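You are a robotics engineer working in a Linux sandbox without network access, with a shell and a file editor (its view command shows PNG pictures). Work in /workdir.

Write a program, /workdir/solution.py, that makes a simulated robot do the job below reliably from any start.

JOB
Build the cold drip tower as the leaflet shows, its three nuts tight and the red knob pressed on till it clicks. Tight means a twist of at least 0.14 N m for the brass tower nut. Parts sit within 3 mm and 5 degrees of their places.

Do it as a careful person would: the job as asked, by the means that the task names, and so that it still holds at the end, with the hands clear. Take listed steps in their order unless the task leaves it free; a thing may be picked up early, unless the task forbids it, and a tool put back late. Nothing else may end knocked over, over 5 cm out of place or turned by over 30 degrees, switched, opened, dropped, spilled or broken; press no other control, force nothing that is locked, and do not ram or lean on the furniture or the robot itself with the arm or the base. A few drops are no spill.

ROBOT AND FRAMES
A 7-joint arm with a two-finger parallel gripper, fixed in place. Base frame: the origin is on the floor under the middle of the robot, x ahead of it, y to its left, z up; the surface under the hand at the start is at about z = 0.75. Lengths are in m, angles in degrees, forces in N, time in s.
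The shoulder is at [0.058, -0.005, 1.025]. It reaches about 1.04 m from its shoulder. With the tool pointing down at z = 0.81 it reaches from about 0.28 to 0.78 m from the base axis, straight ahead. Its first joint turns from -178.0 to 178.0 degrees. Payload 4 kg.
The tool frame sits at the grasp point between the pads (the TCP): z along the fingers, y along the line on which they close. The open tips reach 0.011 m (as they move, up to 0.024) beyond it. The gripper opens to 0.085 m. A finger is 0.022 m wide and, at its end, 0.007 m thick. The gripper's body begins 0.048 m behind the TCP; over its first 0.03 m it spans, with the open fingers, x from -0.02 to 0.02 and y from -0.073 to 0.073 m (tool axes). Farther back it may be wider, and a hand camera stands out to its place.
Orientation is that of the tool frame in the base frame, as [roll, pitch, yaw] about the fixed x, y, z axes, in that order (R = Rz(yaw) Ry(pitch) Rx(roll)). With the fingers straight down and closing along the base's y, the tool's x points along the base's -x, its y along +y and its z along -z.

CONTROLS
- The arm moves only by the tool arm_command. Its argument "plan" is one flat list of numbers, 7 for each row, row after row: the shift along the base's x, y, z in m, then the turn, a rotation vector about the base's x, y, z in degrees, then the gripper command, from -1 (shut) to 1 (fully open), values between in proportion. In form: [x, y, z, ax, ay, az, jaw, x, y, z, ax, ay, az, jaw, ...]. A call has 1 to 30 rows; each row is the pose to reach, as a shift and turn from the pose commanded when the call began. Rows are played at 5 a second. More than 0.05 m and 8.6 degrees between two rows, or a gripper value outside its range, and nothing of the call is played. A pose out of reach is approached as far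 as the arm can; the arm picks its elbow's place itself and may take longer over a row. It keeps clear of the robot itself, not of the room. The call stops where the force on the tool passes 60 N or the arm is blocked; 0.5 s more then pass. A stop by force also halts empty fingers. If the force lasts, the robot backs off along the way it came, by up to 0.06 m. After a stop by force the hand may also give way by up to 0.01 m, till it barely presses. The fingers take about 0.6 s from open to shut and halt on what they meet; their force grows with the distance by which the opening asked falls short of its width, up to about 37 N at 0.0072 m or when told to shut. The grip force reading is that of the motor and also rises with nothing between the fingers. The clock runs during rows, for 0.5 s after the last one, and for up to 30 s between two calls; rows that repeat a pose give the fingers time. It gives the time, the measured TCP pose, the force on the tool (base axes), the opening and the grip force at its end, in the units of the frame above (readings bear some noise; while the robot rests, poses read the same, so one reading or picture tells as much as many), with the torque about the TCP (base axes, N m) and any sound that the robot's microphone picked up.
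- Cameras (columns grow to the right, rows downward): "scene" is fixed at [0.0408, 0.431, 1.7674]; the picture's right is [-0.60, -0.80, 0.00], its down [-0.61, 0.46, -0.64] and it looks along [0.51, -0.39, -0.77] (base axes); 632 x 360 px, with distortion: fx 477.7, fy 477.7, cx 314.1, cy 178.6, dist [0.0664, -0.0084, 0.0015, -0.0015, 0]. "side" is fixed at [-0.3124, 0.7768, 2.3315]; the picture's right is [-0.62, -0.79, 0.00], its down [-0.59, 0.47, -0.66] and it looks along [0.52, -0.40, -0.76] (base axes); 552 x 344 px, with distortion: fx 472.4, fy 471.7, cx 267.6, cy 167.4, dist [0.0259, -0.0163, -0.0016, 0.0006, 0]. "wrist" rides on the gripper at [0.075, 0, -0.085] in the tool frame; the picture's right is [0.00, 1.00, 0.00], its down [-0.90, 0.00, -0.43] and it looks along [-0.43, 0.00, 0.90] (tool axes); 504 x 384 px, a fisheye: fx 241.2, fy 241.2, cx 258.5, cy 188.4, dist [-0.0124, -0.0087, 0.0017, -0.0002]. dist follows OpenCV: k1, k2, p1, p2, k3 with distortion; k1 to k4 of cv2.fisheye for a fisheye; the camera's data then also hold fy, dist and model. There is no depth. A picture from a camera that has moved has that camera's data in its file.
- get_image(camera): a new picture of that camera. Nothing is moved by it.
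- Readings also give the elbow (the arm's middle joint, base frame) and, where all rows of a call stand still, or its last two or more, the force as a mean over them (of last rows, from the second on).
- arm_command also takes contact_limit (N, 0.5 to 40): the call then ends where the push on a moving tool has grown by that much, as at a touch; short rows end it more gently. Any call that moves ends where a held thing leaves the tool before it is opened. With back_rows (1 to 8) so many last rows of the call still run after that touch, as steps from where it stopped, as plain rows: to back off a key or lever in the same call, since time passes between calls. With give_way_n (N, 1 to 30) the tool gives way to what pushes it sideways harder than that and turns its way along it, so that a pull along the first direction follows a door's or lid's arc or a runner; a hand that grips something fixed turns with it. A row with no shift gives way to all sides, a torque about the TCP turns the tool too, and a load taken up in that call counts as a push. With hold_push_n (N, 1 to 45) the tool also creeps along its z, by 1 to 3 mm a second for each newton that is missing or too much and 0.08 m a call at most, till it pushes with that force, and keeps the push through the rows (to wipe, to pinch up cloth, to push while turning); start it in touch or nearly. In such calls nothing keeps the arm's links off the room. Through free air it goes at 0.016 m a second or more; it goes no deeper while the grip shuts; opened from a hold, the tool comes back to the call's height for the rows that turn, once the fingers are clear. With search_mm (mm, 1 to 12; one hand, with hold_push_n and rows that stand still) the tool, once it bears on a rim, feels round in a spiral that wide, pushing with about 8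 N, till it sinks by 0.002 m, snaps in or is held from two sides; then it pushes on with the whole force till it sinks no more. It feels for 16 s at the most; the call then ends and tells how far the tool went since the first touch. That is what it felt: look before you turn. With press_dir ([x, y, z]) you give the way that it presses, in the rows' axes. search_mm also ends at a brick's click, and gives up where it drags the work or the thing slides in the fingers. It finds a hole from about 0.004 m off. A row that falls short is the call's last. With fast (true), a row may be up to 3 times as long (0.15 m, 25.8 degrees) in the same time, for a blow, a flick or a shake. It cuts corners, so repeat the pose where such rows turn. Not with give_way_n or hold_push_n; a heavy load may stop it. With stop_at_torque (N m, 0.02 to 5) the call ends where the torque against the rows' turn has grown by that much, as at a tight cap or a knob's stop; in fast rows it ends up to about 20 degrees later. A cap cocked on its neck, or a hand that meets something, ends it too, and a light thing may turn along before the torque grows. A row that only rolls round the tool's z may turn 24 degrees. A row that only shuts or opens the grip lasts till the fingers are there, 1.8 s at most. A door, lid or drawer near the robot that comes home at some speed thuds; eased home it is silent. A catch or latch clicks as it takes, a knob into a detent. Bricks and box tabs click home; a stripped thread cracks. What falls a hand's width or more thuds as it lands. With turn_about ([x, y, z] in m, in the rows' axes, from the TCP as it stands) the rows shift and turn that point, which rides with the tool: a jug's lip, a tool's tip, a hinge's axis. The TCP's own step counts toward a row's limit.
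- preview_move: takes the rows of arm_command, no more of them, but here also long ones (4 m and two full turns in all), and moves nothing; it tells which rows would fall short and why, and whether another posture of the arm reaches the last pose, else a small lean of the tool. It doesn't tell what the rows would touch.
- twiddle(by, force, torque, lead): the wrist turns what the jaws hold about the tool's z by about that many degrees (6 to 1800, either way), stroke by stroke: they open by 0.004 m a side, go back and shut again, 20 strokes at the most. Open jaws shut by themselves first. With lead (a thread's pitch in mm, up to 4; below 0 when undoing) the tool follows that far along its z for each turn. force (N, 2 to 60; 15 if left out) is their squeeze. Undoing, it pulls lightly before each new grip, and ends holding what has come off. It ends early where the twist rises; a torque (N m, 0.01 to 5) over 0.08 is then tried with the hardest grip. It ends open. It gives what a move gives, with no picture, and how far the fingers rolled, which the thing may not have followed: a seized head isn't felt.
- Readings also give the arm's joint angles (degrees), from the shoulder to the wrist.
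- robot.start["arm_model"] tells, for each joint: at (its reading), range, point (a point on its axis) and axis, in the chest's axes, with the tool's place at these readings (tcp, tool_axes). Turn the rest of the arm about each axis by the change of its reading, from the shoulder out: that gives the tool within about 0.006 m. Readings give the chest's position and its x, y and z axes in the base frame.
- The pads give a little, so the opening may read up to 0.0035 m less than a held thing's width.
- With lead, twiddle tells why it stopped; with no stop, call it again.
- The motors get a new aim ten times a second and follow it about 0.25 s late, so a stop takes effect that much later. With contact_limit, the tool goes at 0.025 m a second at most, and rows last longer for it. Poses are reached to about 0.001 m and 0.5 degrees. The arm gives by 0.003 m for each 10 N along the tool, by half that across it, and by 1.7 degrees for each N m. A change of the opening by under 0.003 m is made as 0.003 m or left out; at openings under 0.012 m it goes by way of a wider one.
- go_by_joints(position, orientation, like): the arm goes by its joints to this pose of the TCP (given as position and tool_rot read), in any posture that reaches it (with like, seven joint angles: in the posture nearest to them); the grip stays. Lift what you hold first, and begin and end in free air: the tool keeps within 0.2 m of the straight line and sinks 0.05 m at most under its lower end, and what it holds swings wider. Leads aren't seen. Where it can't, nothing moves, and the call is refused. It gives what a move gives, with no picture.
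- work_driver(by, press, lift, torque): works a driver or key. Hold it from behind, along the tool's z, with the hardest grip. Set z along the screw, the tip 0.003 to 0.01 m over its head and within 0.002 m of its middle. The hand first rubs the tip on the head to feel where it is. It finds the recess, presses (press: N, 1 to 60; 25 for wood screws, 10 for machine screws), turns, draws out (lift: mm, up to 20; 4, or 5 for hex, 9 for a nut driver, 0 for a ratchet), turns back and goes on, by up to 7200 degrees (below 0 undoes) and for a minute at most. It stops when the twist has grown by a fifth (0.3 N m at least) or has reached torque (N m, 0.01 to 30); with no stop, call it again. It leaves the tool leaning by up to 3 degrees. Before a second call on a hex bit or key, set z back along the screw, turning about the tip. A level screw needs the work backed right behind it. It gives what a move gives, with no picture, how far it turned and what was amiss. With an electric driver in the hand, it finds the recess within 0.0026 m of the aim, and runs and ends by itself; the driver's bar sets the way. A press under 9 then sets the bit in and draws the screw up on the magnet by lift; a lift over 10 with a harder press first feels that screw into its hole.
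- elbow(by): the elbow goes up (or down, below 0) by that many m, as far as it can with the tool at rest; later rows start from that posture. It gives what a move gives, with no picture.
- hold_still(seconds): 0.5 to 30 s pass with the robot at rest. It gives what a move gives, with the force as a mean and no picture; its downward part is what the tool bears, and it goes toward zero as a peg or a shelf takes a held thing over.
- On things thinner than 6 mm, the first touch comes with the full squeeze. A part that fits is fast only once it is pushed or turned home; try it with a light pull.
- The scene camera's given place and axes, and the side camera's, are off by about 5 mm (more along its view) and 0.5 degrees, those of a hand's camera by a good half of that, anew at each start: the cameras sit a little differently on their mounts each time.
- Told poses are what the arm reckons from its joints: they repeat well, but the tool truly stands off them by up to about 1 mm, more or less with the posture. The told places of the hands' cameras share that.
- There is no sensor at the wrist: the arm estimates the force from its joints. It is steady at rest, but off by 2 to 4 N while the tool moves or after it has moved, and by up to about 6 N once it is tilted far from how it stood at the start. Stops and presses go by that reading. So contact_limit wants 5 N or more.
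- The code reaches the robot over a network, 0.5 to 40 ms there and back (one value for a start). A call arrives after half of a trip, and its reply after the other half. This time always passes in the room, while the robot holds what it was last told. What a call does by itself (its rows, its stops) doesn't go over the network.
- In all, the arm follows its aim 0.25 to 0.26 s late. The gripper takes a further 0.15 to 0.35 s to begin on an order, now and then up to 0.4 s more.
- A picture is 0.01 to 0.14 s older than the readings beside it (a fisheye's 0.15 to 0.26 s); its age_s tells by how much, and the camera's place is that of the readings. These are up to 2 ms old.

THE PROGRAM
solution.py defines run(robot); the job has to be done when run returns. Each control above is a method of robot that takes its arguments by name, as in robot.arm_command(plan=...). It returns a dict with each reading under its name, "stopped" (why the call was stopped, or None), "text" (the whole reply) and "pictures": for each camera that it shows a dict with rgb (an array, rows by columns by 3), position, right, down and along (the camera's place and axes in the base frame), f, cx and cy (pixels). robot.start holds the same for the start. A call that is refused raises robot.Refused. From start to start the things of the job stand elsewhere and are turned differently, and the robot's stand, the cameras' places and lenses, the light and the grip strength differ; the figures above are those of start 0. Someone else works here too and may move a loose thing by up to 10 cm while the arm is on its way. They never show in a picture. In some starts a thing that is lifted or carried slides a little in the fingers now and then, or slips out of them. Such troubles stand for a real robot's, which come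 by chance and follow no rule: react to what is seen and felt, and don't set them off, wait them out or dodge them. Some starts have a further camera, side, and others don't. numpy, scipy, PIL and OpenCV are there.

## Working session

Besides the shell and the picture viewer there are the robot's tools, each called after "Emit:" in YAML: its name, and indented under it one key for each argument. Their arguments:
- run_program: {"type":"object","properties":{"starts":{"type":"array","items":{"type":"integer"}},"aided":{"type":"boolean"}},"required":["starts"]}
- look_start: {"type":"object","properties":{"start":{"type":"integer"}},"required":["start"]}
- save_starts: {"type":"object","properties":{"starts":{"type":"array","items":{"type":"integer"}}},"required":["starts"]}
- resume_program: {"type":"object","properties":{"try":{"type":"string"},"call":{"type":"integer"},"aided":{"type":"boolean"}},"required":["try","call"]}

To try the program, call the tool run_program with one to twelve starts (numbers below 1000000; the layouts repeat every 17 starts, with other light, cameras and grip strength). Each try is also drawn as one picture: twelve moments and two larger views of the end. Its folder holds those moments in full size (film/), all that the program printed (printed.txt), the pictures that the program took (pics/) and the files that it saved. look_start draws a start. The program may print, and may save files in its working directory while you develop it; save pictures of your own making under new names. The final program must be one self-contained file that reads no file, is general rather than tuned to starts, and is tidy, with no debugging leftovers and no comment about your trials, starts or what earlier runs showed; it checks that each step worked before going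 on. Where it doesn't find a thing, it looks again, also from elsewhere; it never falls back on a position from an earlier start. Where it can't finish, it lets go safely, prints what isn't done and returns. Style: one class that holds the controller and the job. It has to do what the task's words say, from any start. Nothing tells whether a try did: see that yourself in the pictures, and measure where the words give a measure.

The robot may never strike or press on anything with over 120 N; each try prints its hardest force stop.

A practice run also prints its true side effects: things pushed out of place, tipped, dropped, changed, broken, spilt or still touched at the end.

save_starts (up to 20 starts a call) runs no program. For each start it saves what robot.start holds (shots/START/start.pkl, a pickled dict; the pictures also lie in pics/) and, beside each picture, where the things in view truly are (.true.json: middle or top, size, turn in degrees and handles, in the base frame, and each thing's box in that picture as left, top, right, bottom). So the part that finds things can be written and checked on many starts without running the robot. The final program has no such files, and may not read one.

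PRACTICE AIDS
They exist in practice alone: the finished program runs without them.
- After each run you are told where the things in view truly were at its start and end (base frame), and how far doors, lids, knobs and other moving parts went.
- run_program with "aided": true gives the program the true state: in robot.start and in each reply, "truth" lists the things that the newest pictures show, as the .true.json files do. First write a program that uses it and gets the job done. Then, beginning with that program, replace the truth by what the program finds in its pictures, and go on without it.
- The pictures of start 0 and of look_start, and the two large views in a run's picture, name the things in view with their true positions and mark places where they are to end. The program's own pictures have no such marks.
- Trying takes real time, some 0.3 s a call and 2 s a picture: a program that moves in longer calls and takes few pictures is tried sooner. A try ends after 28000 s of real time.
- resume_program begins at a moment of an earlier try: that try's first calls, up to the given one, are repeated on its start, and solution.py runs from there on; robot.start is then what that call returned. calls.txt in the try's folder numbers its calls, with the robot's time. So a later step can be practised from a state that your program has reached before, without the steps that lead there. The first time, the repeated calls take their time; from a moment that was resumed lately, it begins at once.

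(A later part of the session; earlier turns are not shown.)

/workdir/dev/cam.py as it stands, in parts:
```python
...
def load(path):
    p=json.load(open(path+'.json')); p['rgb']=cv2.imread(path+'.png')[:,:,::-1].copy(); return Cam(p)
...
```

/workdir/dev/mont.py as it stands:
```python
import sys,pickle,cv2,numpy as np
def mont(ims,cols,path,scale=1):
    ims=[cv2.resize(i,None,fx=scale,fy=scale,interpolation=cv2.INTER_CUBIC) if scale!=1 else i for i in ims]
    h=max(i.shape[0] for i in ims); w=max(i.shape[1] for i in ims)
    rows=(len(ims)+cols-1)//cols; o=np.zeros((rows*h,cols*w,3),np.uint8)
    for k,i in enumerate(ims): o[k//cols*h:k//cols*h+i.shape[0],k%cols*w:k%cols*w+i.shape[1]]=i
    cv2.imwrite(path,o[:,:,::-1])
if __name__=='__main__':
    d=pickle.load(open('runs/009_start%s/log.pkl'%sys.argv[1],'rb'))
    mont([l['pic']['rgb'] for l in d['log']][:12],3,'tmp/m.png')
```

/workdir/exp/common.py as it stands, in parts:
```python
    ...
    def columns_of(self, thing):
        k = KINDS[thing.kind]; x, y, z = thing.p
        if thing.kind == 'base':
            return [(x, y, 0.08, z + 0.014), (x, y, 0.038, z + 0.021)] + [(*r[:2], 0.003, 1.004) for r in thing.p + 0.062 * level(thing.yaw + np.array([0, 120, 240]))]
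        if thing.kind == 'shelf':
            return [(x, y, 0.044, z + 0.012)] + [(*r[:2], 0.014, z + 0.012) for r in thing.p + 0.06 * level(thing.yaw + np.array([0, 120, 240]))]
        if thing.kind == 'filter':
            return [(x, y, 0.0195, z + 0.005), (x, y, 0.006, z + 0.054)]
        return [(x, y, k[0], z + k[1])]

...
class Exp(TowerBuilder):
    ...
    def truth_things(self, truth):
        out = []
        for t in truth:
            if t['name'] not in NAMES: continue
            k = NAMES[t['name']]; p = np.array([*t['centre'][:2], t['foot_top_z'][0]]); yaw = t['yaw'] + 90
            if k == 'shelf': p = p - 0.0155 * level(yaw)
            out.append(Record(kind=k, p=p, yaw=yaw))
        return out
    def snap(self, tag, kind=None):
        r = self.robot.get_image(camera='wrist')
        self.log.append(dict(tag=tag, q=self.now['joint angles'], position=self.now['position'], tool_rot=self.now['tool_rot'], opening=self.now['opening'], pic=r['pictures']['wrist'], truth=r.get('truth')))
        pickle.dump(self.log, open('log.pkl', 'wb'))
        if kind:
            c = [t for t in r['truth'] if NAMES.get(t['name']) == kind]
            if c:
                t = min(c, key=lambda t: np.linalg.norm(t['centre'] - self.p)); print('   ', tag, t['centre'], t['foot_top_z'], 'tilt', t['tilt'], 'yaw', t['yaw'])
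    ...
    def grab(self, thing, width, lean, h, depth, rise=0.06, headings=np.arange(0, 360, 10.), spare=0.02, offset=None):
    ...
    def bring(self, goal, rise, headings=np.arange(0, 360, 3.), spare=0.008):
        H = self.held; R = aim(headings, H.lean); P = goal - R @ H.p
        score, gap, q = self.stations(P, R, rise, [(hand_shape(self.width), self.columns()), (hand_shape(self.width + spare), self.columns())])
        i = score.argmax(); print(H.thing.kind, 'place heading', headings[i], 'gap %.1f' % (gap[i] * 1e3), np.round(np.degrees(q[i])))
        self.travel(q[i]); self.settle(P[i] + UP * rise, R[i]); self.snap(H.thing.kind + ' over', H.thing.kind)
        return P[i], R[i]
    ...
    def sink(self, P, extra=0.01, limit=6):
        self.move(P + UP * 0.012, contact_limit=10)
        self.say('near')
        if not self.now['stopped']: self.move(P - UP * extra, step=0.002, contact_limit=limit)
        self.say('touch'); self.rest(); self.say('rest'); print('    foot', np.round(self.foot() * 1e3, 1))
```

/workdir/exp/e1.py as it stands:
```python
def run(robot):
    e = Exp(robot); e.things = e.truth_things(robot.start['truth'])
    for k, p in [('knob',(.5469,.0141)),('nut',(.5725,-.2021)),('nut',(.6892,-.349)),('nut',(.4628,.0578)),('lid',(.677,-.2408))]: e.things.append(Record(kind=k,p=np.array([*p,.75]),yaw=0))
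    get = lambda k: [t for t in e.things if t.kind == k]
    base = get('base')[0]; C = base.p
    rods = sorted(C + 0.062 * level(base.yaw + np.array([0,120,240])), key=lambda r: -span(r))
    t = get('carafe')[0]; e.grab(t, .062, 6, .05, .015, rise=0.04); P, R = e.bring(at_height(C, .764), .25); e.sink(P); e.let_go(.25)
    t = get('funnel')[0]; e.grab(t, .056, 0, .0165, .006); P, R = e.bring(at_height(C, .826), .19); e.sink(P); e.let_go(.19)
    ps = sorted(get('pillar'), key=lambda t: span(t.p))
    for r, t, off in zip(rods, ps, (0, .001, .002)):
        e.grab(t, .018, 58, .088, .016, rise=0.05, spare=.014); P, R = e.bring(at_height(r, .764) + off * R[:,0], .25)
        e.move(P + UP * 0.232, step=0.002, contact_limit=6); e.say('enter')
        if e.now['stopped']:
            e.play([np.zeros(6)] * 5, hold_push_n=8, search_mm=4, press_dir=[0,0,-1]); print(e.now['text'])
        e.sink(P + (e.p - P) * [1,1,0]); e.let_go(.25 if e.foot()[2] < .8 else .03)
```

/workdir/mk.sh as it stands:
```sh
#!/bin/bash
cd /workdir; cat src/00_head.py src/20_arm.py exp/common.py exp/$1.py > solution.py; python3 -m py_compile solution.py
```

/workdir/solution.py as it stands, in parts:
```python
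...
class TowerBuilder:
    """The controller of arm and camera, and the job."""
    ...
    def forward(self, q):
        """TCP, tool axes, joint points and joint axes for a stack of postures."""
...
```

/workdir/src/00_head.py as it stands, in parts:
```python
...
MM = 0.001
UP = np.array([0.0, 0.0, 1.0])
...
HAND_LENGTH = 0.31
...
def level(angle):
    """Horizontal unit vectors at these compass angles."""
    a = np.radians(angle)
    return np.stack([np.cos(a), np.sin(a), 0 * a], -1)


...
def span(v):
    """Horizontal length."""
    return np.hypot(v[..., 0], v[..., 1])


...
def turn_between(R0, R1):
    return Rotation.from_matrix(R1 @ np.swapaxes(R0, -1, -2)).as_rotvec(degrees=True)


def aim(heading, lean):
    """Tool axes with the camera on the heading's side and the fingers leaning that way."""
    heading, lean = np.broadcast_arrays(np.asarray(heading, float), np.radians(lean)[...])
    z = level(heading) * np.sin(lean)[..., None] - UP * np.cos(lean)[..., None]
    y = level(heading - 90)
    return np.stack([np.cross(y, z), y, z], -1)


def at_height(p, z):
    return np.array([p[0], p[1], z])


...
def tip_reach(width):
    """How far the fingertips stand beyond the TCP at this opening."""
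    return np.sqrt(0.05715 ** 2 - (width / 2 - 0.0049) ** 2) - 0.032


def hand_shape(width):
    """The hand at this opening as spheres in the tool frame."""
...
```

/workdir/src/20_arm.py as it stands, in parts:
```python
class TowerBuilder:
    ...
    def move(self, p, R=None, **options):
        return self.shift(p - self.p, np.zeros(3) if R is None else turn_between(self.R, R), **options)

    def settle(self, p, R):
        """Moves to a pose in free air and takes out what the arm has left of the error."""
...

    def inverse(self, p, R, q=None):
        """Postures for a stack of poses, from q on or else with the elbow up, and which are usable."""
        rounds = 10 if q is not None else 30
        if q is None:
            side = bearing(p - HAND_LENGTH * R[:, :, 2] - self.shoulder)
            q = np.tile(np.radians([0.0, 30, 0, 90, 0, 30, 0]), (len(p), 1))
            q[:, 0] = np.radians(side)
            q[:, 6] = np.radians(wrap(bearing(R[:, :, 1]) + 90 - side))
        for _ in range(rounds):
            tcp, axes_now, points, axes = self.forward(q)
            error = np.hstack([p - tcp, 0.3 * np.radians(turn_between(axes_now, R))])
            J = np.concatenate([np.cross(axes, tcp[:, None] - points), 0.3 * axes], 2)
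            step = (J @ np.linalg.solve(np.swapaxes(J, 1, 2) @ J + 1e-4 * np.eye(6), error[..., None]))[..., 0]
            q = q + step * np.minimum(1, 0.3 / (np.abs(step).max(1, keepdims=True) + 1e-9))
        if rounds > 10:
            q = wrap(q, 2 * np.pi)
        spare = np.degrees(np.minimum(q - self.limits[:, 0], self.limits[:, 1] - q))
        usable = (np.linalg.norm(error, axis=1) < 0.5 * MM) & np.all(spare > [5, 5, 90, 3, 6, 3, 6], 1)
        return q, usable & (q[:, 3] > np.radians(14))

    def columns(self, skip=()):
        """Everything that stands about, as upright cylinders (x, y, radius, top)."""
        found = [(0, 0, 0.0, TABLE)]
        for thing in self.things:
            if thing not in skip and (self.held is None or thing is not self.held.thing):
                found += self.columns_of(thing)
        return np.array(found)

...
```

Emit:
run_program:
  starts: [0]
  aided: true

```text
start 0: the program crashed; ended at 79 s after 54 calls; force stops 0; side effects: none; picture: runs/010_start0/film.png
truly, at the start (base frame, m): tower base middle [0.655, -0.029, 0.877], turned -90.0 degrees; wooden pillar middle [0.491, 0.282, 0.81], turned -86.0 degrees; wooden pillar middle [0.543, 0.285, 0.81], turned -86.0 degrees; wooden pillar middle [0.494, 0.232, 0.81], turned -86.0 degrees; ring shelf middle [0.709, 0.169, 0.756], turned 1.0 degrees; wooden pillar middle [0.546, 0.235, 0.81], turned -86.0 degrees; wooden pillar middle [0.498, 0.182, 0.81], turned -86.0 degrees; wooden pillar middle [0.55, 0.185, 0.81], turned -86.0 degrees; ring shelf middle [0.883, 0.308, 0.756], turned -63.0 degrees; banded carafe middle [0.804, 0.046, 0.785], turned 158.0 degrees; carafe funnel middle [0.446, -0.01, 0.758], turned 152.0 degrees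; amber grounds glass middle [0.502, -0.301, 0.781], turned -12.0 degrees; steel filter middle [0.379, -0.431, 0.777], turned -137.0 degrees; spreader dish middle [0.492, -0.166, 0.757], turned -172.0 degrees; blue water glass middle [0.723, -0.485, 0.789], turned 110.0 degrees; valve needle middle [0.527, 0.136, 0.812], turned -86.0 degrees
truly, at the end (base frame, m): tower base middle [0.655, -0.029, 0.877], turned -90.0 degrees; wooden pillar middle [0.491, 0.282, 0.81], turned -86.0 degrees; wooden pillar middle [0.543, 0.285, 0.81], turned -86.0 degrees; wooden pillar middle [0.494, 0.232, 0.81], turned -86.0 degrees; ring shelf middle [0.709, 0.169, 0.756], turned 1.0 degrees; wooden pillar middle [0.546, 0.235, 0.81], turned -86.0 degrees; wooden pillar middle [0.498, 0.182, 0.81], turned -86.0 degrees; wooden pillar middle [0.55, 0.185, 0.81], turned -86.0 degrees; ring shelf middle [0.883, 0.308, 0.756], turned -63.0 degrees; banded carafe middle [0.655, -0.03, 0.801], turned 108.0 degrees; carafe funnel middle [0.655, -0.03, 0.837], turned 149.0 degrees; amber grounds glass middle [0.502, -0.301, 0.781], turned -12.0 degrees; steel filter middle [0.379, -0.431, 0.777], turned -137.0 degrees; spreader dish middle [0.492, -0.166, 0.757], turned -172.0 degrees; blue water glass middle [0.723, -0.485, 0.789], turned 110.0 degrees; valve needle middle [0.527, 0.136, 0.812], turned -86.0 degrees
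, 0.9, -1.3] w63.1 g 36.3  
    foot [654.9 -28.2 872.7]
    carafe down [0.655, -0.028, 0.908] [0.873, 0.943] tilt 1 yaw 113.0
   off t42 [ 654.5  -29.9 1175.4] F [0.8, -0.1, -1.2] w73.3 g 0.1  
    carafe done [0.655, -0.03, 0.801] [0.766, 0.836] tilt 0 yaw 108.0
funnel pick heading 0.0 gap 10.3 [ -2.  27.  -0. 115.   0.  38.   1.]
   grip t58 [446.   -9.2 780.7] F [1.7, -0.8, -0.2] w55.9 g 37.2  
   lift t59 [445.8  -9.8 840.8] F [0.4, 1.8, -2.8] w55.9 g 36.5  
    funnel held [0.446, -0.009, 0.819] [0.81, 0.827] tilt 0 yaw 152.0
funnel place heading 357.0 gap -33.5 [-3. 42.  1. 44. -1. 94.  0.]
    funnel over [0.656, -0.029, 1.024] [1.016, 1.033] tilt 0 yaw 149.0
   near t75 [656.9 -28.9 899. ] F [-0.5, -1.1, -0.7] w55.9 g 36.9 stopped in row 6: the force on the tool changed by as much as was asked; the commanded pose now lies on the row's line, as far along as the tool got 
   touch t75 [656.9 -28.9 899. ] F [-0.5, -1.1, -0.7] w55.9 g 36.9 stopped in row 6: the force on the tool changed by as much as was asked; the commanded pose now lies on the row's line, as far along as the tool got 
   rest t76 [655.1 -28.8 899.8] F [0.3, 0.2, 0.3] w55.9 g 36.6  
    foot [655.  -28.8 869. ]
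    funnel down [0.656, -0.028, 0.877] [0.869, 0.886] tilt 0 yaw 149.0
   off t79 [ 654.8  -28.6 1088.4] F [-1.4, -0.9, -2.0] w65.7 g 0.0  
    funnel done [0.655, -0.03, 0.837] [0.829, 0.846] tilt 0 yaw 149.0
Traceback (most recent call last):
  File "solution.py", line 394, in run
    e.grab(t, .018, 58, .088, .016, rise=0.05, spare=.014); P, R = e.bring(at_height(r, .764) + off * R[:,0], .25)
    ~~~~~~^^^^^^^^^^^^^^^^^^^^^^^^^^^^^^^^^^^^^^^^^^^^^^^^
  File "solution.py", line 364, in grab
    score, gap, q = self.stations(P, R, rise, [(hand_shape(wide), self.columns([thing] if offset is not None else ())), (hand_shape(width), self.columns([thing]))])
                                                                                                                                            ~~~~~~~~~~~~^^^^^^^^^
  File "solution.py", line 221, in columns
    if thing not in skip and (self.held is None or thing is not self.held.thing):
       ^^^^^^^^^^^^^^^^^
ValueError: The truth value of an array with more than one element is ambiguous. Use a.any() or a.all()
```

```bash
cd /workdir; head -14 runs/010_start0/printed.txt; python3 - <<'E'
import pickle,sys
sys.path.insert(0,'dev')
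from mont import mont
L=pickle.load(open('runs/010_start0/log.pkl','rb')); print([l['tag'] for l in L])
mont([l['pic']['rgb'] for l in L],4,'tmp/m.png')
E
```

```text
carafe pick heading 0.0 gap 10.0 [ 4. 71.  1. 20. -1. 83. -3.]
   grip t19 [803.7  46.6 803.9] F [-1.1, 0.3, -0.5] w63.1 g 36.7  
   lift t20 [804.2  45.6 843.3] F [-0.7, 0.8, -1.8] w63.1 g 36.8  
    carafe held [0.804, 0.046, 0.824] [0.789, 0.859] tilt 0 yaw 157.0
carafe place heading 315.0 gap -4.2 [  1.  38.   3.  49.   2.  89. -43.]
    carafe over [0.654, -0.029, 1.049] [1.014, 1.084] tilt 0 yaw 113.0
   near t37 [654.7 -28.5 926.6] F [0.9, 0.3, -0.6] w63.1 g 36.3 stopped in row 6: the force on the tool changed by as much as was asked; the commanded pose now lies on the row's line, as far along as the tool got 
   touch t37 [654.7 -28.5 926.6] F [0.9, 0.3, -0.6] w63.1 g 36.3 stopped in row 6: the force on the tool changed by as much as was asked; the commanded pose now lies on the row's line, as far along as the tool got 
   rest t38 [654.6 -28.4 926.5] F [1.0, 0.9, -1.3] w63.1 g 36.3  
    foot [654.9 -28.2 872.7]
    carafe down [0.655, -0.028, 0.908] [0.873, 0.943] tilt 1 yaw 113.0
   off t42 [ 654.5  -29.9 1175.4] F [0.8, -0.1, -1.2] w73.3 g 0.1  
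    carafe done [0.655, -0.03, 0.801] [0.766, 0.836] tilt 0 yaw 108.0
funnel pick heading 0.0 gap 10.3 [ -2.  27.  -0. 115.   0.  38.   1.]
['carafe hover', 'carafe pre', 'carafe held', 'carafe over', 'carafe down', 'carafe done', 'funnel hover', 'funnel pre', 'funnel held', 'funnel over', 'funnel down', 'funnel done']
```

View /workdir/tmp/m.png

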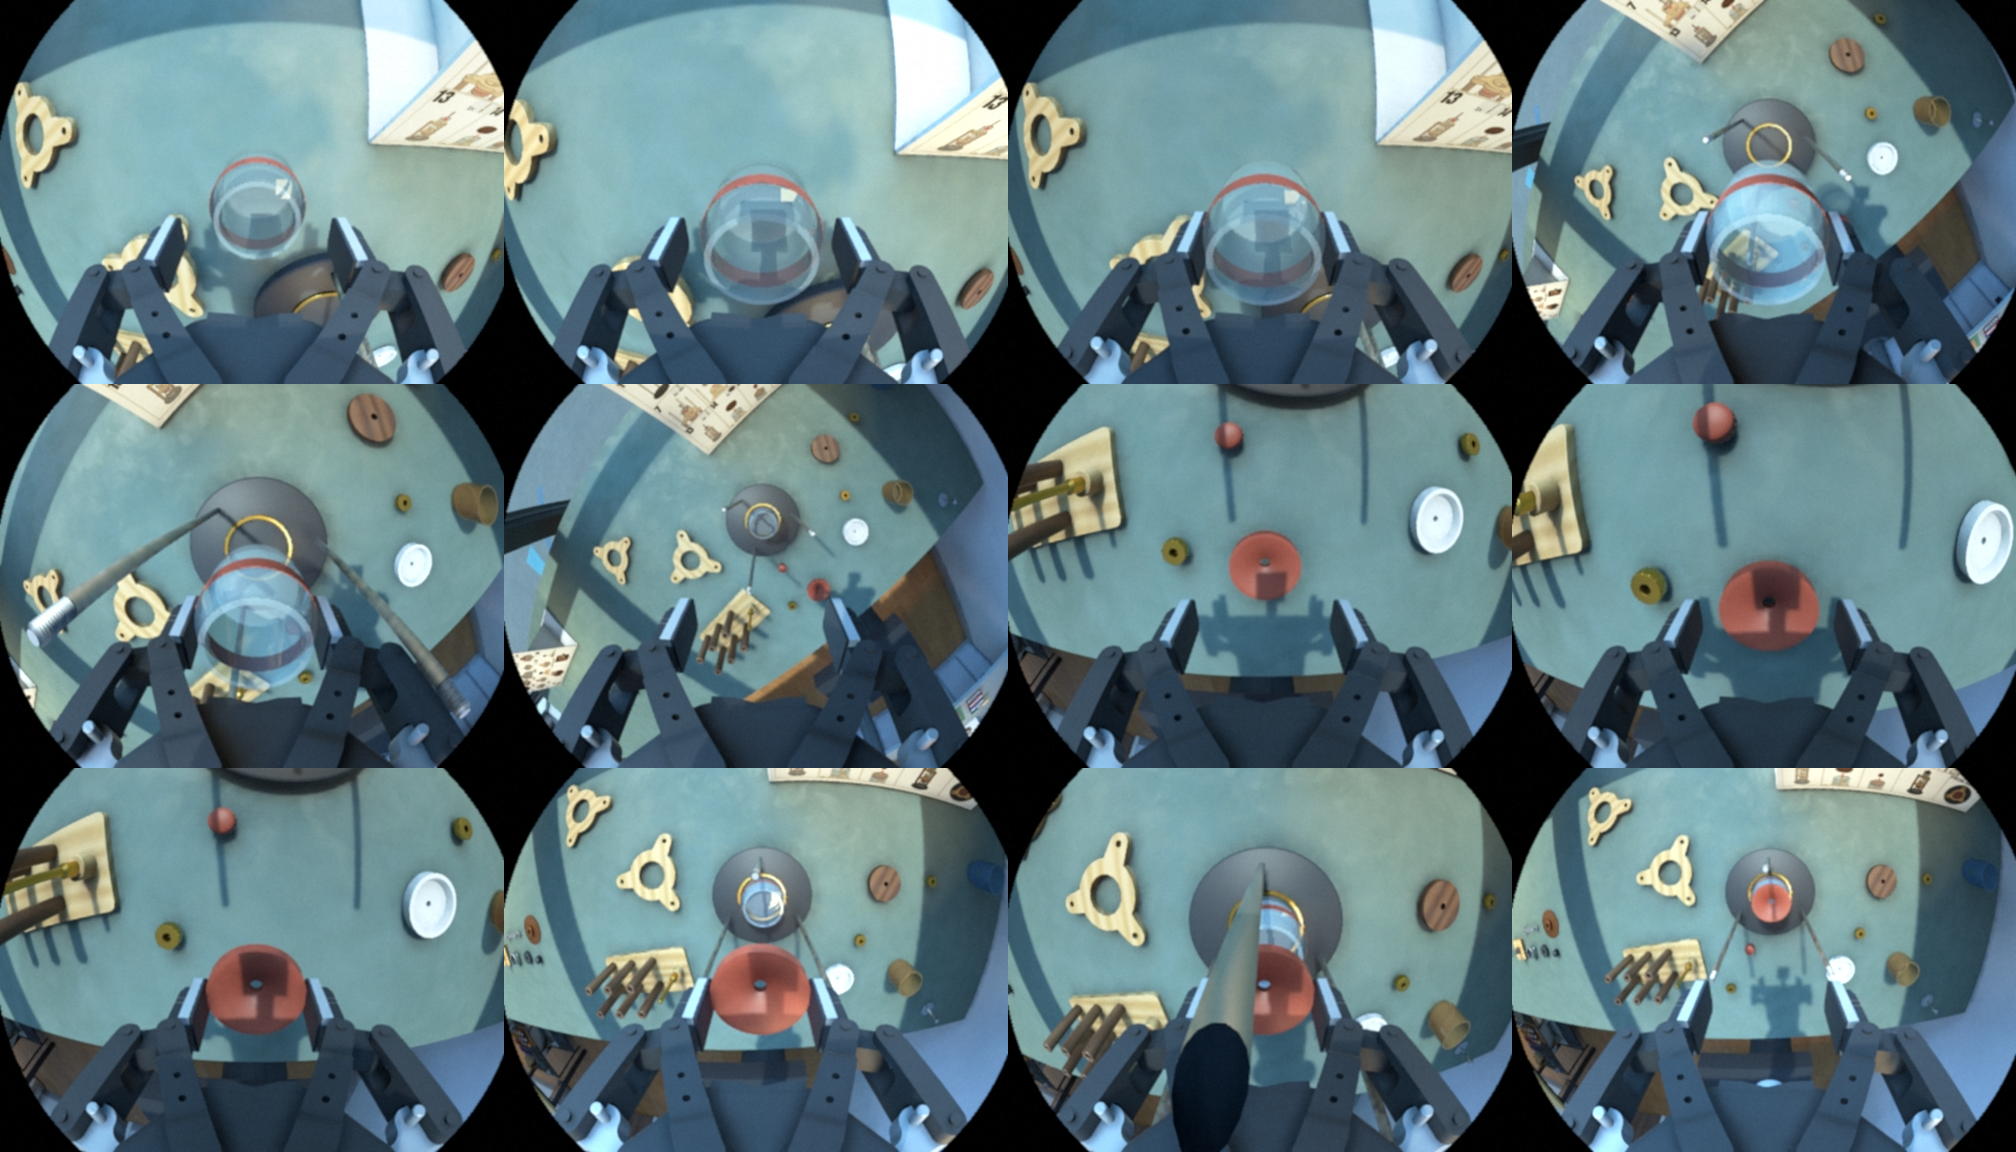

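```bash
cd /workdir; cat > /tmp/a.py <<'E'
exec(open('src/00_head.py').read())
rods=0.062*level(np.array([0,120,240.]))
def gap(R,P,S):
    c=P[:,None]+S[:,:3]@np.swapaxes(R,1,2); g=np.full(c.shape[:2],1.)
    for r in rods:
        out,over=span(c-r)-.003,c[...,2]-1.004
        g=np.minimum(g,np.where((out>0)&(over>0),np.hypot(out,over),np.maximum(out,over)))
    return (g-S[:,3]).min(1)
H=np.arange(0,61,2.)
for name,w,z,depth in [('carafe',.063,.816,.012),('funnel',.056,.845,.008),('amber',.056,.915,.012),('filter',.011,.915,.008),('dish',.061,.935,.008)]:
    for off in (0,.005,-.005):
        o=[]
        for lean in (-20,-15,-10,-5,0,5,10,15,20,30,45):
            R=aim(H,lean); P=UP*z-R[:,:,2]*(tip_reach(w)-depth)+off*R[:,:,0]
            g=np.minimum(gap(R,P,hand_shape(w)),gap(R,P,hand_shape(w+.008))); o.append('%d:%.0f@%d'%(lean,g.max()*1e3,H[g.argmax()]))
        print(name,off,' '.join(o))
E
python3 /tmp/a.py
```

```text
carafe 0 -20:-7@58 -15:-7@60 -10:-1@60 -5:6@60 0:5@56 5:-4@46 10:-6@34 15:-8@0 20:-7@2 30:-4@0 45:-5@20
carafe 0.005 -20:-7@56 -15:-7@60 -10:-6@60 -5:2@60 0:7@60 5:-1@56 10:-5@40 15:-9@22 20:-6@0 30:-4@0 45:-4@20
carafe -0.005 -20:-6@60 -15:-4@60 -10:3@60 -5:8@58 0:-0@56 5:-4@34 10:-7@30 15:-7@0 20:-7@4 30:-7@0 45:-6@12
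funnel 0 -20:-6@38 -15:-6@34 -10:-2@60 -5:6@60 0:5@56 5:0@42 10:-3@34 15:-6@26 20:-6@22 30:-7@22 45:-4@12
funnel 0.005 -20:-6@38 -15:-7@38 -10:-4@32 -5:1@60 0:9@60 5:-1@56 10:-1@42 15:-7@30 20:-7@0 30:-6@22 45:-3@16
funnel -0.005 -20:-7@60 -15:-5@60 -10:3@60 -5:8@58 0:1@42 5:2@40 10:-4@28 15:-7@22 20:-6@22 30:-5@16 45:-4@14
amber 0 -20:-3@6 -15:5@6 -10:13@6 -5:13@0 0:11@0 5:7@0 10:1@40 15:2@40 20:-3@54 30:-6@0 45:-3@16
amber 0.005 -20:-5@38 -15:-0@6 -10:8@6 -5:17@4 0:14@0 5:12@0 10:4@0 15:0@42 20:-2@40 30:-5@0 45:-2@20
amber -0.005 -20:1@6 -15:9@6 -10:15@0 -5:12@60 0:8@0 5:3@42 10:4@38 15:-3@48 20:-5@22 30:-6@16 45:-3@12
filter 0 -20:-0@40 -15:7@6 -10:16@6 -5:19@0 0:15@60 5:10@56 10:8@40 15:5@40 20:-0@20 30:-4@18 45:1@0
filter 0.005 -20:-2@36 -15:3@6 -10:12@6 -5:20@6 0:20@0 5:12@0 10:6@42 15:8@38 20:0@40 30:-4@20 45:-1@24
filter -0.005 -20:2@6 -15:11@6 -10:19@0 -5:15@0 0:15@56 5:10@44 10:8@38 15:1@56 20:-2@24 30:-5@18 45:3@0
dish 0 -20:12@6 -15:19@6 -10:19@0 -5:15@0 0:12@60 5:15@60 10:18@60 15:14@56 20:11@48 30:-0@60 45:-5@12
dish 0.005 -20:8@0 -15:15@0 -10:22@0 -5:20@0 0:16@0 5:13@0 10:15@60 15:14@56 20:11@48 30:3@54 45:-4@20
dish -0.005 -20:15@6 -15:18@0 -10:15@0 -5:13@60 0:16@60 5:20@60 10:18@56 15:14@56 20:8@60 30:-4@60 45:-5@12
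```

```bash
cd /workdir; python3 - <<'E'
import re
s=open('src/20_arm.py').read()
s=s.replace("""            if thing not in skip and (self.held is None or thing is not self.held.thing):""","""            if not any(thing is other for other in (*skip, self.held and self.held.thing)):""")
open('src/20_arm.py','w').write(s)
s=open('exp/e1.py').read()
s=s.replace("e.grab(t, .062, 6, .05, .015, rise=0.04); P, R = e.bring(at_height(C, .764), .25)","e.grab(t, .063, -5, .05, .012, rise=0.04); P, R = e.bring(at_height(C, .766), .25)").replace("at_height(C, .826)","at_height(C, .829)").replace("at_height(r, .764) + off * R[:,0]","at_height(r, .766) + off * level(30.)")
open('exp/e1.py','w').write(s)
s=open('exp/common.py').read()
s=s.replace("self.move(P + UP * 0.012, contact_limit=10)","self.move(P + UP * 0.012, step=0.02)").replace("z + 0.014), (x, y, 0.038","z + 0.016), (x, y, 0.038")
open('exp/common.py','w').write(s)
E
./mk.sh e1
```

```text
(no output)
```

Emit:
run_program:
  starts: [0]
  aided: true

```text
start 0: the program crashed; ended at 79 s after 57 calls; force stops 0; side effects: none; picture: runs/011_start0/film.png
truly, at the start (base frame, m): tower base middle [0.655, -0.029, 0.877], turned -90.0 degrees; wooden pillar middle [0.491, 0.282, 0.81], turned -86.0 degrees; wooden pillar middle [0.543, 0.285, 0.81], turned -86.0 degrees; wooden pillar middle [0.494, 0.232, 0.81], turned -86.0 degrees; ring shelf middle [0.709, 0.169, 0.756], turned 1.0 degrees; wooden pillar middle [0.546, 0.235, 0.81], turned -86.0 degrees; wooden pillar middle [0.498, 0.182, 0.81], turned -86.0 degrees; wooden pillar middle [0.55, 0.185, 0.81], turned -86.0 degrees; ring shelf middle [0.883, 0.308, 0.756], turned -63.0 degrees; banded carafe middle [0.804, 0.046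, 0.785], turned 158.0 degrees; carafe funnel middle [0.446, -0.01, 0.758], turned 152.0 degrees; amber grounds glass middle [0.502, -0.301, 0.781], turned -12.0 degrees; steel filter middle [0.379, -0.431, 0.777], turned -137.0 degrees; spreader dish middle [0.492, -0.166, 0.757], turned -172.0 degrees; blue water glass middle [0.723, -0.485, 0.789], turned 110.0 degrees; valve needle middle [0.527, 0.136, 0.812], turned -86.0 degrees
truly, at the end (base frame, m): tower base middle [0.655, -0.029, 0.877], turned -90.0 degrees; wooden pillar middle [0.491, 0.282, 0.81], turned -86.0 degrees; wooden pillar middle [0.543, 0.285, 0.81], turned -86.0 degrees; wooden pillar middle [0.494, 0.232, 0.81], turned -86.0 degrees; ring shelf middle [0.709, 0.169, 0.756], turned 1.0 degrees; wooden pillar middle [0.546, 0.235, 0.81], turned -86.0 degrees; wooden pillar middle [0.498, 0.182, 0.81], turned -86.0 degrees; wooden pillar middle [0.55, 0.185, 0.81], turned -86.0 degrees; ring shelf middle [0.883, 0.308, 0.756], turned -63.0 degrees; banded carafe middle [0.784, -0.038, 0.785], turned 153.0 degrees; carafe funnel middle [0.655, -0.029, 0.774], turned 96.0 degrees; amber grounds glass middle [0.502, -0.301, 0.781], turned -12.0 degrees; steel filter middle [0.379, -0.431, 0.777], turned -137.0 degrees; spreader dish middle [0.492, -0.166, 0.757], turned -172.0 degrees; blue water glass middle [0.723, -0.485, 0.789], turned 110.0 degrees; valve needle middle [0.527, 0.136, 0.812], turned -86.0 degrees
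0.82] tilt 0 yaw 153.0
   off t40 [ 655.   -29.8 1063.3] F [0.1, -0.7, -1.7] w9.9 g 0.0  
    carafe done [0.784, -0.038, 0.785] [0.75, 0.82] tilt 0 yaw 153.0
funnel pick heading 0.0 gap 10.3 [ -2.  27.  -0. 115.   0.  38.   1.]
   grip t56 [445.6  -9.6 781. ] F [0.2, -0.3, -4.1] w55.9 g 36.6  
   lift t57 [445.5  -8.7 841.1] F [-1.3, 0.0, -4.6] w55.9 g 36.8  
    funnel held [0.446, -0.009, 0.818] [0.81, 0.827] tilt 0 yaw 152.0
funnel place heading 303.0 gap 4.3 [ -3.  42.   1.  44.  -1.  94. -54.]
    funnel over [0.655, -0.029, 1.028] [1.019, 1.037] tilt 1 yaw 95.0
   near t69 [655.7 -28.3 872.1] F [1.0, -0.5, -2.2] w55.9 g 36.7  
   touch t72 [654.9 -29.  849.3] F [-0.7, 0.8, -1.9] w55.9 g 36.4  
   rest t72 [654.9 -29.1 849.8] F [-0.7, 0.9, -1.9] w55.9 g 36.8  
    foot [654.9 -29.1 819. ]
    funnel down [0.655, -0.029, 0.827] [0.818, 0.836] tilt 1 yaw 95.0
   off t76 [ 654.3  -29.5 1039.3] F [-0.1, -0.2, -1.2] w65.7 g 0.1  
    funnel done [0.655, -0.029, 0.774] [0.766, 0.783] tilt 0 yaw 96.0
pillar pick heading 350.0 gap 2.9 [102.  61.  79. 138.  30. -18. -97.]
Traceback (most recent call last):
  File "solution.py", line 394, in run
    e.grab(t, .018, 58, .088, .016, rise=0.05, spare=.014); P, R = e.bring(at_height(r, .766) + off * level(30.), .25)
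    ~~~~~~^^^^^^^^^^^^^^^^^^^^^^^^^^^^^^^^^^^^^^^^^^^^^^^^
  File "solution.py", line 366, in grab
    self.set_jaws(wide); self.travel(q[i]); self.settle(P[i] + UP * rise, R[i]); self.snap(thing.kind + ' hover')
                         ~~~~~~~~~~~^^^^^^
  File "solution.py", line 281, in travel
    self.swing(a, b)
    ~~~~~~~~~~^^^^^^
  File "solution.py", line 293, in swing
    self.now = self.robot.go_by_joints(
               ~~~~~~~~~~~~~~~~~~~~~~~^
Refused: it found no way there; nothing moved
```

```bash
cd /workdir; head -8 runs/011_start0/printed.txt; head -20 runs/011_start0/calls.txt | tr '\n' ';'; python3 - <<'E'
import pickle,sys
sys.path.insert(0,'dev')
from mont import mont
L=pickle.load(open('runs/011_start0/log.pkl','rb'))
for l in L[:3]: print(l['tag'],[(t['centre'],t['yaw']) for t in l['truth'] if 'banded' in t['name']])
mont([l['pic']['rgb'] for l in L[:3]],3,'tmp/m.png')
exec(open('solution.py').read())
class Rb: start=pickle.load(open('shots/0/start.pkl','rb'))
e=TowerBuilder(Rb); print([np.round(v[0],4) for v in e.forward(np.zeros((1,7)))])
E
```

```text
carafe pick heading 0.0 gap -1000.0 [  3.  86.   2. -13.  -3. 110.  -3.]
   grip t17 [768.6  44.4 835.4] F [-1.3, 0.0, -1.6] w0.0 g 29.5  
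   lift t18 [767.2  45.  855.4] F [0.8, 0.5, -1.5] w0.0 g 29.7  
    carafe held [0.784, -0.038, 0.785] [0.75, 0.82] tilt 0 yaw 153.0
carafe place heading 300.0 gap 7.5 [ -6.  46.  -1.  32.  -3. 105. -56.]
    carafe over [0.784, -0.038, 0.785] [0.75, 0.82] tilt 0 yaw 153.0
   near t32 [654.8 -29.3 834.6] F [0.7, -0.4, 0.1] w0.0 g 29.4  
   touch t35 [654.7 -29.4 813.7] F [0.2, 0.5, 0.5] w0.0 g 29.4  
1 1.0 s arm_command;2 3.6 s go_by_joints;3 10.7 s go_by_joints;4 12.4 s go_by_joints;5 13.3 s arm_command;6 13.3 s get_image;7 14.2 s arm_command;8 15.2 s arm_command;9 15.2 s get_image;10 17.1 s arm_command;11 18.4 s arm_command;12 18.4 s get_image;13 21.9 s go_by_joints;14 25.4 s go_by_joints;15 27.2 s go_by_joints;16 27.9 s arm_command;17 28.6 s arm_command;18 29.3 s arm_command;19 29.4 s get_image;20 32.3 s arm_command;carafe hover [([0.784, -0.038, 0.785], 153.0)]
carafe pre [([0.784, -0.038, 0.785], 153.0)]
carafe held [([0.784, -0.038, 0.785], 153.0)]
[array([6.0200e-02, 1.4000e-03, 2.0694e+00]), array([[-1.e+00,  1.e-04,  0.e+00],
       [-1.e-04, -1.e+00,  0.e+00],
       [ 0.e+00,  0.e+00,  1.e+00]]), array([[ 6.0000e-02,  1.0000e-04,  8.9640e-01],
       [ 6.0000e-02, -5.2000e-03,  1.0248e+00],
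       [ 6.0000e-02, -1.1700e-02,  1.2351e+00],
       [ 6.0000e-02, -5.3000e-03,  1.4456e+00],
       [ 6.0100e-02,  1.0000e-03,  1.6540e+00],
       [ 6.0000e-02,  1.2000e-03,  1.7599e+00],
       [ 6.0100e-02,  1.4000e-03,  1.9274e+00]]), array([[ 0.e+00,  0.e+00,  1.e+00],
       [-0.e+00,  1.e+00,  0.e+00],
       [-1.e-04, -0.e+00, -1.e+00],
       [ 0.e+00,  1.e+00,  0.e+00],
       [ 0.e+00, -0.e+00, -1.e+00],
       [-0.e+00,  1.e+00, -0.e+00],
       [-0.e+00, -0.e+00, -1.e+00]])]
```

View /workdir/tmp/m.png

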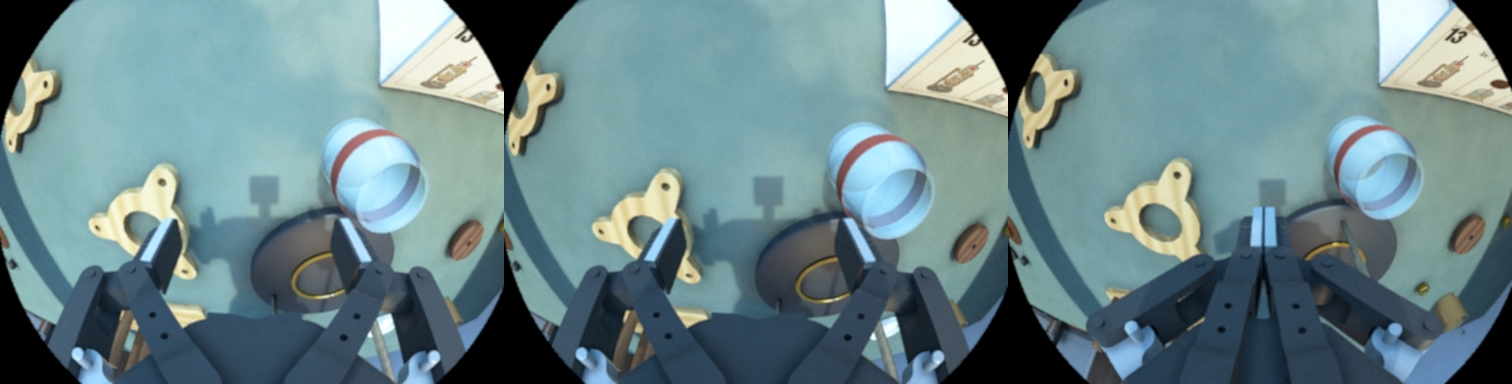

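```bash
cd /workdir; python3 - <<'E'
s=open('src/20_arm.py').read()
a=s.index("    def inverse(self"); b=s.index("    def columns(self")
s=s[:a]+'''    def elbow_up(self, p, R):
        """Rough postures for a stack of poses, with the arm in one upright plane."""
        upper, fore = np.linalg.norm(self.pivots[[3, 5]] - self.pivots[[1, 3]], axis=1)
        wrist = p - HAND_LENGTH * R[:, :, 2] - self.shoulder
        far = np.clip(np.linalg.norm(wrist, axis=1), 0.2, upper + fore - 0.002)
        q = np.zeros((len(p), 7))
        q[:, 0] = np.arctan2(wrist[:, 1], wrist[:, 0])
        q[:, 1] = np.arctan2(span(wrist), wrist[:, 2]) - np.arccos((upper ** 2 + far ** 2 - fore ** 2) / (2 * upper * far))
        q[:, 3] = np.arccos((far ** 2 - upper ** 2 - fore ** 2) / (2 * upper * fore))
        rest = Rotation.from_euler("ZY", np.c_[q[:, 0], q[:, 1] + q[:, 3]]).inv().as_matrix() @ (R * [-1, -1, 1])
        q[:, 4] = -np.arctan(rest[:, 1, 2] / (rest[:, 0, 2] + 1e-9))
        q[:, 5] = np.arctan2(rest[:, 0, 2] * np.cos(q[:, 4]) - rest[:, 1, 2] * np.sin(q[:, 4]), rest[:, 2, 2])
        rest = Rotation.from_euler("ZY", np.c_[-q[:, 4], q[:, 5]]).inv().as_matrix() @ rest
        q[:, 6] = -np.arctan2(rest[:, 1, 0], rest[:, 0, 0])
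        return q

    def inverse(self, p, R, q=None):
        """Postures for a stack of poses, followed up from q if given, and which of them are usable."""
        q = self.elbow_up(p, R) if q is None else q
        for _ in range(8):
            tcp, axes_now, points, axes = self.forward(q)
            error = np.hstack([p - tcp, 0.3 * np.radians(turn_between(axes_now, R))])
            J = np.concatenate([np.cross(axes, tcp[:, None] - points), 0.3 * axes], 2)
            step = (J @ np.linalg.solve(np.swapaxes(J, 1, 2) @ J + 1e-4 * np.eye(6), error[..., None]))[..., 0]
            q = q + step * np.minimum(1, 0.3 / (np.abs(step).max(1, keepdims=True) + 1e-9))
        spare = np.degrees(np.minimum(q - self.limits[:, 0], self.limits[:, 1] - q))
        usable = (np.linalg.norm(error, axis=1) < 0.5 * MM) & np.all(spare > [5, 5, 5, 4, 6, 3, 6], 1)
        return q, usable & (q[:, 3] > np.radians(14)) & (span(points[:, 5] - self.shoulder) > 0.2)

'''+s[b:]
open('src/20_arm.py','w').write(s)
s=open('exp/common.py').read()
s=s.replace("self.settle(P[i] + UP * rise, R[i]); self.snap(thing.kind + ' hover')","""self.settle(P[i] + UP * rise, R[i]); self.snap(thing.kind + ' hover')
        c = [t for t in self.truth_things(self.log[-1]['truth']) if t.kind == thing.kind]
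        if c:
            t = min(c, key=lambda t: span(t.p - thing.p))
            if span(t.p - thing.p) > 0.004:
                print('MOVED', t.p - thing.p); thing.p = t.p; thing.yaw = t.yaw; return self.grab(thing, width, lean, h, depth, rise, headings, spare, offset)""")
open('exp/common.py','w').write(s)
s=open('exp/e1.py').read()
s=s.replace("e.grab(t, .063, -5, .05, .012, rise=0.04)","e.grab(t, .063, -8, .05, .012, rise=0.02)")
open('exp/e1.py','w').write(s)
E
./mk.sh e1
```

```text
(no output)
```

Emit:
run_program:
  starts: [0]
  aided: true

```text
start 0: the program crashed; ended at 32 s after 18 calls; force stops 0; side effects: drip carafe is still touched; picture: runs/012_start0/film.png
truly, at the start (base frame, m): tower base middle [0.655, -0.029, 0.877], turned -90.0 degrees; wooden pillar middle [0.491, 0.282, 0.81], turned -86.0 degrees; wooden pillar middle [0.543, 0.285, 0.81], turned -86.0 degrees; wooden pillar middle [0.494, 0.232, 0.81], turned -86.0 degrees; ring shelf middle [0.709, 0.169, 0.756], turned 1.0 degrees; wooden pillar middle [0.546, 0.235, 0.81], turned -86.0 degrees; wooden pillar middle [0.498, 0.182, 0.81], turned -86.0 degrees; wooden pillar middle [0.55, 0.185, 0.81], turned -86.0 degrees; ring shelf middle [0.883, 0.308, 0.756], turned -63.0 degrees; banded carafe middle [0.804, 0.046, 0.785], turned 158.0 degrees; carafe funnel middle [0.446, -0.01, 0.758], turned 152.0 degrees; amber grounds glass middle [0.502, -0.301, 0.781], turned -12.0 degrees; steel filter middle [0.379, -0.431, 0.777], turned -137.0 degrees; spreader dish middle [0.492, -0.166, 0.757], turned -172.0 degrees; blue water glass middle [0.723, -0.485, 0.789], turned 110.0 degrees; valve needle middle [0.527, 0.136, 0.812], turned -86.0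 degrees
truly, at the end (base frame, m): tower base middle [0.655, -0.029, 0.877], turned -90.0 degrees; wooden pillar middle [0.491, 0.282, 0.81], turned -86.0 degrees; wooden pillar middle [0.543, 0.285, 0.81], turned -86.0 degrees; wooden pillar middle [0.494, 0.232, 0.81], turned -86.0 degrees; ring shelf middle [0.709, 0.169, 0.756], turned 1.0 degrees; wooden pillar middle [0.546, 0.235, 0.81], turned -86.0 degrees; wooden pillar middle [0.498, 0.182, 0.81], turned -86.0 degrees; wooden pillar middle [0.55, 0.185, 0.81], turned -86.0 degrees; ring shelf middle [0.883, 0.308, 0.756], turned -63.0 degrees; banded carafe middle [0.659, 0.03, 1.098], turned 158.0 degrees; carafe funnel middle [0.446, -0.01, 0.758], turned 152.0 degrees; amber grounds glass middle [0.502, -0.301, 0.781], turned -12.0 degrees; steel filter middle [0.379, -0.431, 0.777], turned -137.0 degrees; spreader dish middle [0.492, -0.166, 0.757], turned -172.0 degrees; blue water glass middle [0.723, -0.485, 0.789], turned 110.0 degrees; valve needle middle [0.527, 0.136, 0.812], turned -86.0 degrees
carafe pick heading 130.0 gap 10.5 [  6.  75.   0.  16.   7.  85. 123.]
   grip t28 [803.5  46.9 806.9] F [-0.7, -0.8, -0.2] w62.7 g 36.5  
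   lift t29 [803.4  46.7 826.7] F [1.7, -2.4, -2.9] w62.7 g 36.5  
    carafe held [0.804, 0.046, 0.804] [0.769, 0.84] tilt 0 yaw 158.0
carafe place heading 300.0 gap 1.6 [ -6.  49.   1.  27.  -7. 109. -55.]
Traceback (most recent call last):
  File "solution.py", line 404, in run
    t = get('carafe')[0]; e.grab(t, .063, -8, .05, .012, rise=0.02); P, R = e.bring(at_height(C, .766), .25); e.sink(P); e.let_go(.25)
                                                                            ~~~~~~~^^^^^^^^^^^^^^^^^^^^^^^^^
  File "solution.py", line 388, in bring
    self.travel(q[i]); self.settle(P[i] + UP * rise, R[i]); self.snap(H.thing.kind + ' over', H.thing.kind)
    ~~~~~~~~~~~^^^^^^
  File "solution.py", line 290, in travel
    self.swing(a, b)
    ~~~~~~~~~~^^^^^^
  File "solution.py", line 302, in swing
    self.now = self.robot.go_by_joints(
               ~~~~~~~~~~~~~~~~~~~~~~~^
Refused: it found no way there; nothing moved
```

```bash
cd /workdir; tail -8 runs/012_start0/calls.txt; cat > exp/e2.py <<'E'
def run(robot):
    e = Exp(robot); print(e.now['joint angles'], e.p)
    a = e.q; goal = np.radians([-6,49,1,27,-7,109,-55.])
    def tryq(b, like=True):
        tcp, R = e.forward(b[None])[:2]; t0 = e.now['clock']
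        try:
            e.now = robot.go_by_joints(position=tcp[0].tolist(), orientation=Rotation.from_matrix(R[0]).as_euler("xyz", degrees=True).tolist(), **(dict(like=np.degrees(b).tolist()) if like else {}))
            print('ok', np.degrees(b).round(), e.now['joint angles'], '%.1f' % (e.now['clock'] - t0)); return True
        except robot.Refused as x: print('refused', np.degrees(b).round(), x)
    if not tryq(goal):
        for s in (0.25, .5, .75, 1): tryq(a + (goal - a) * s)
    tryq(a)
    for q in ([0,30,0,60,0,90,0],[0,30,0,60,0,90,160],[0,30,0,60,0,90,-10],[0,30,0,60,0,90,-165],[0,30,0,60,0,90,165],[0,30,0,60,0,112,0],[0,30,0,60,0,108,0],[0,30,0,60,0,104,0],[0,20,0,135,0,-50,0],[0,20,0,140,0,-50,0],[0,20,0,120,80,-50,-80]): tryq(np.radians(q))
E
./mk.sh e2
```

```text
10 24.2 s arm_command
11 24.9 s arm_command
12 25.7 s arm_command
13 25.7 s get_image
14 27.7 s arm_command
15 28.8 s arm_command
16 28.8 s get_image
17 31.6 s go_by_joints
```

Emit:
resume_program:
  try: "012_start0"
  call: 17

```text
start 0: the program ran to its end; ended at 114 s after 13 calls; force stops 0; side effects: drip carafe is still touched; picture: runs/013_start0/film.png
truly, at the start (base frame, m): tower base middle [0.655, -0.029, 0.877], turned -90.0 degrees; wooden pillar middle [0.491, 0.282, 0.81], turned -86.0 degrees; wooden pillar middle [0.543, 0.285, 0.81], turned -86.0 degrees; wooden pillar middle [0.494, 0.232, 0.81], turned -86.0 degrees; ring shelf middle [0.709, 0.169, 0.756], turned 1.0 degrees; wooden pillar middle [0.546, 0.235, 0.81], turned -86.0 degrees; wooden pillar middle [0.498, 0.182, 0.81], turned -86.0 degrees; wooden pillar middle [0.55, 0.185, 0.81], turned -86.0 degrees; ring shelf middle [0.883, 0.308, 0.756], turned -63.0 degrees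; banded carafe middle [0.804, 0.046, 0.785], turned 158.0 degrees; carafe funnel middle [0.446, -0.01, 0.758], turned 152.0 degrees; amber grounds glass middle [0.502, -0.301, 0.781], turned -12.0 degrees; steel filter middle [0.379, -0.431, 0.777], turned -137.0 degrees; spreader dish middle [0.492, -0.166, 0.757], turned -172.0 degrees; blue water glass middle [0.723, -0.485, 0.789], turned 110.0 degrees; valve needle middle [0.527, 0.136, 0.812], turned -86.0 degrees
truly, at the end (base frame, m): tower base middle [0.655, -0.029, 0.877], turned -90.0 degrees; wooden pillar middle [0.491, 0.282, 0.81], turned -86.0 degrees; wooden pillar middle [0.543, 0.285, 0.81], turned -86.0 degrees; wooden pillar middle [0.494, 0.232, 0.81], turned -86.0 degrees; ring shelf middle [0.709, 0.169, 0.756], turned 1.0 degrees; wooden pillar middle [0.546, 0.235, 0.81], turned -86.0 degrees; wooden pillar middle [0.498, 0.182, 0.81], turned -86.0 degrees; wooden pillar middle [0.55, 0.185, 0.81], turned -86.0 degrees; ring shelf middle [0.883, 0.308, 0.756], turned -63.0 degrees; banded carafe middle [0.577, 0.251, 1.046], turned 26.0 degrees; carafe funnel middle [0.446, -0.01, 0.758], turned 152.0 degrees; amber grounds glass middle [0.502, -0.301, 0.781], turned -12.0 degrees; steel filter middle [0.379, -0.431, 0.777], turned -137.0 degrees; spreader dish middle [0.492, -0.166, 0.757], turned -172.0 degrees; blue water glass middle [0.723, -0.485, 0.789], turned 110.0 degrees; valve needle middle [0.527, 0.136, 0.812], turned -86.0 degrees
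[4.9, 39.6, -4.2, 36.3, 9.7, 99.4, 123.8] [0.6579 0.0306 1.12  ]
ok [ -6.  49.   1.  27.  -7. 109. -55.] [-5.9, 49.0, 1.6, 27.0, -7.4, 109.1, -54.8] 10.4
refused [  5.  40.  -4.  36.  10.  99. 124.] it found no way there; nothing moved
ok [ 0. 30.  0. 60.  0. 90.  0.] [-0.7, 30.0, -1.2, 60.1, 0.4, 89.9, -0.2] 3.5
ok [  0.  30.   0.  60.   0.  90. 160.] [-1.3, 30.0, -2.3, 60.1, 1.0, 89.8, 159.5] 8.7
ok [  0.  30.   0.  60.   0.  90. -10.] [1.1, 30.1, 2.0, 59.9, -1.1, 90.2, -9.1] 9.2
ok [   0.   30.    0.   60.    0.   90. -165.] [1.3, 29.9, 2.2, 60.2, -0.9, 90.0, -164.3] 8.4
ok [  0.  30.   0.  60.   0.  90. 165.] [-1.6, 30.1, -3.1, 60.0, 1.5, 89.8, 163.7] 17.2
ok [  0.  30.   0.  60.   0. 112.   0.] [0.9, 29.9, 1.6, 60.1, -0.5, 112.0, 0.8] 8.9
ok [  0.  30.   0.  60.   0. 108.   0.] [0.9, 29.9, 1.6, 60.2, -0.6, 107.9, 0.7] 0.9
ok [  0.  30.   0.  60.   0. 104.   0.] [0.9, 30.0, 1.6, 60.0, -0.6, 104.0, 0.7] 1.0
ok [  0.  20.   0. 135.   0. -50.   0.] [1.2, 19.9, 1.2, 134.9, -0.2, -49.7, -0.2] 8.4
ok [  0.  20.   0. 140.   0. -50.   0.] [0.9, 20.2, 1.2, 140.3, -0.3, -51.2, -0.5] 1.0
ok [  0.  20.   0. 120.  80. -50. -80.] [-1.7, 20.0, -2.2, 120.1, 80.0, -49.1, -79.8] 4.8
```

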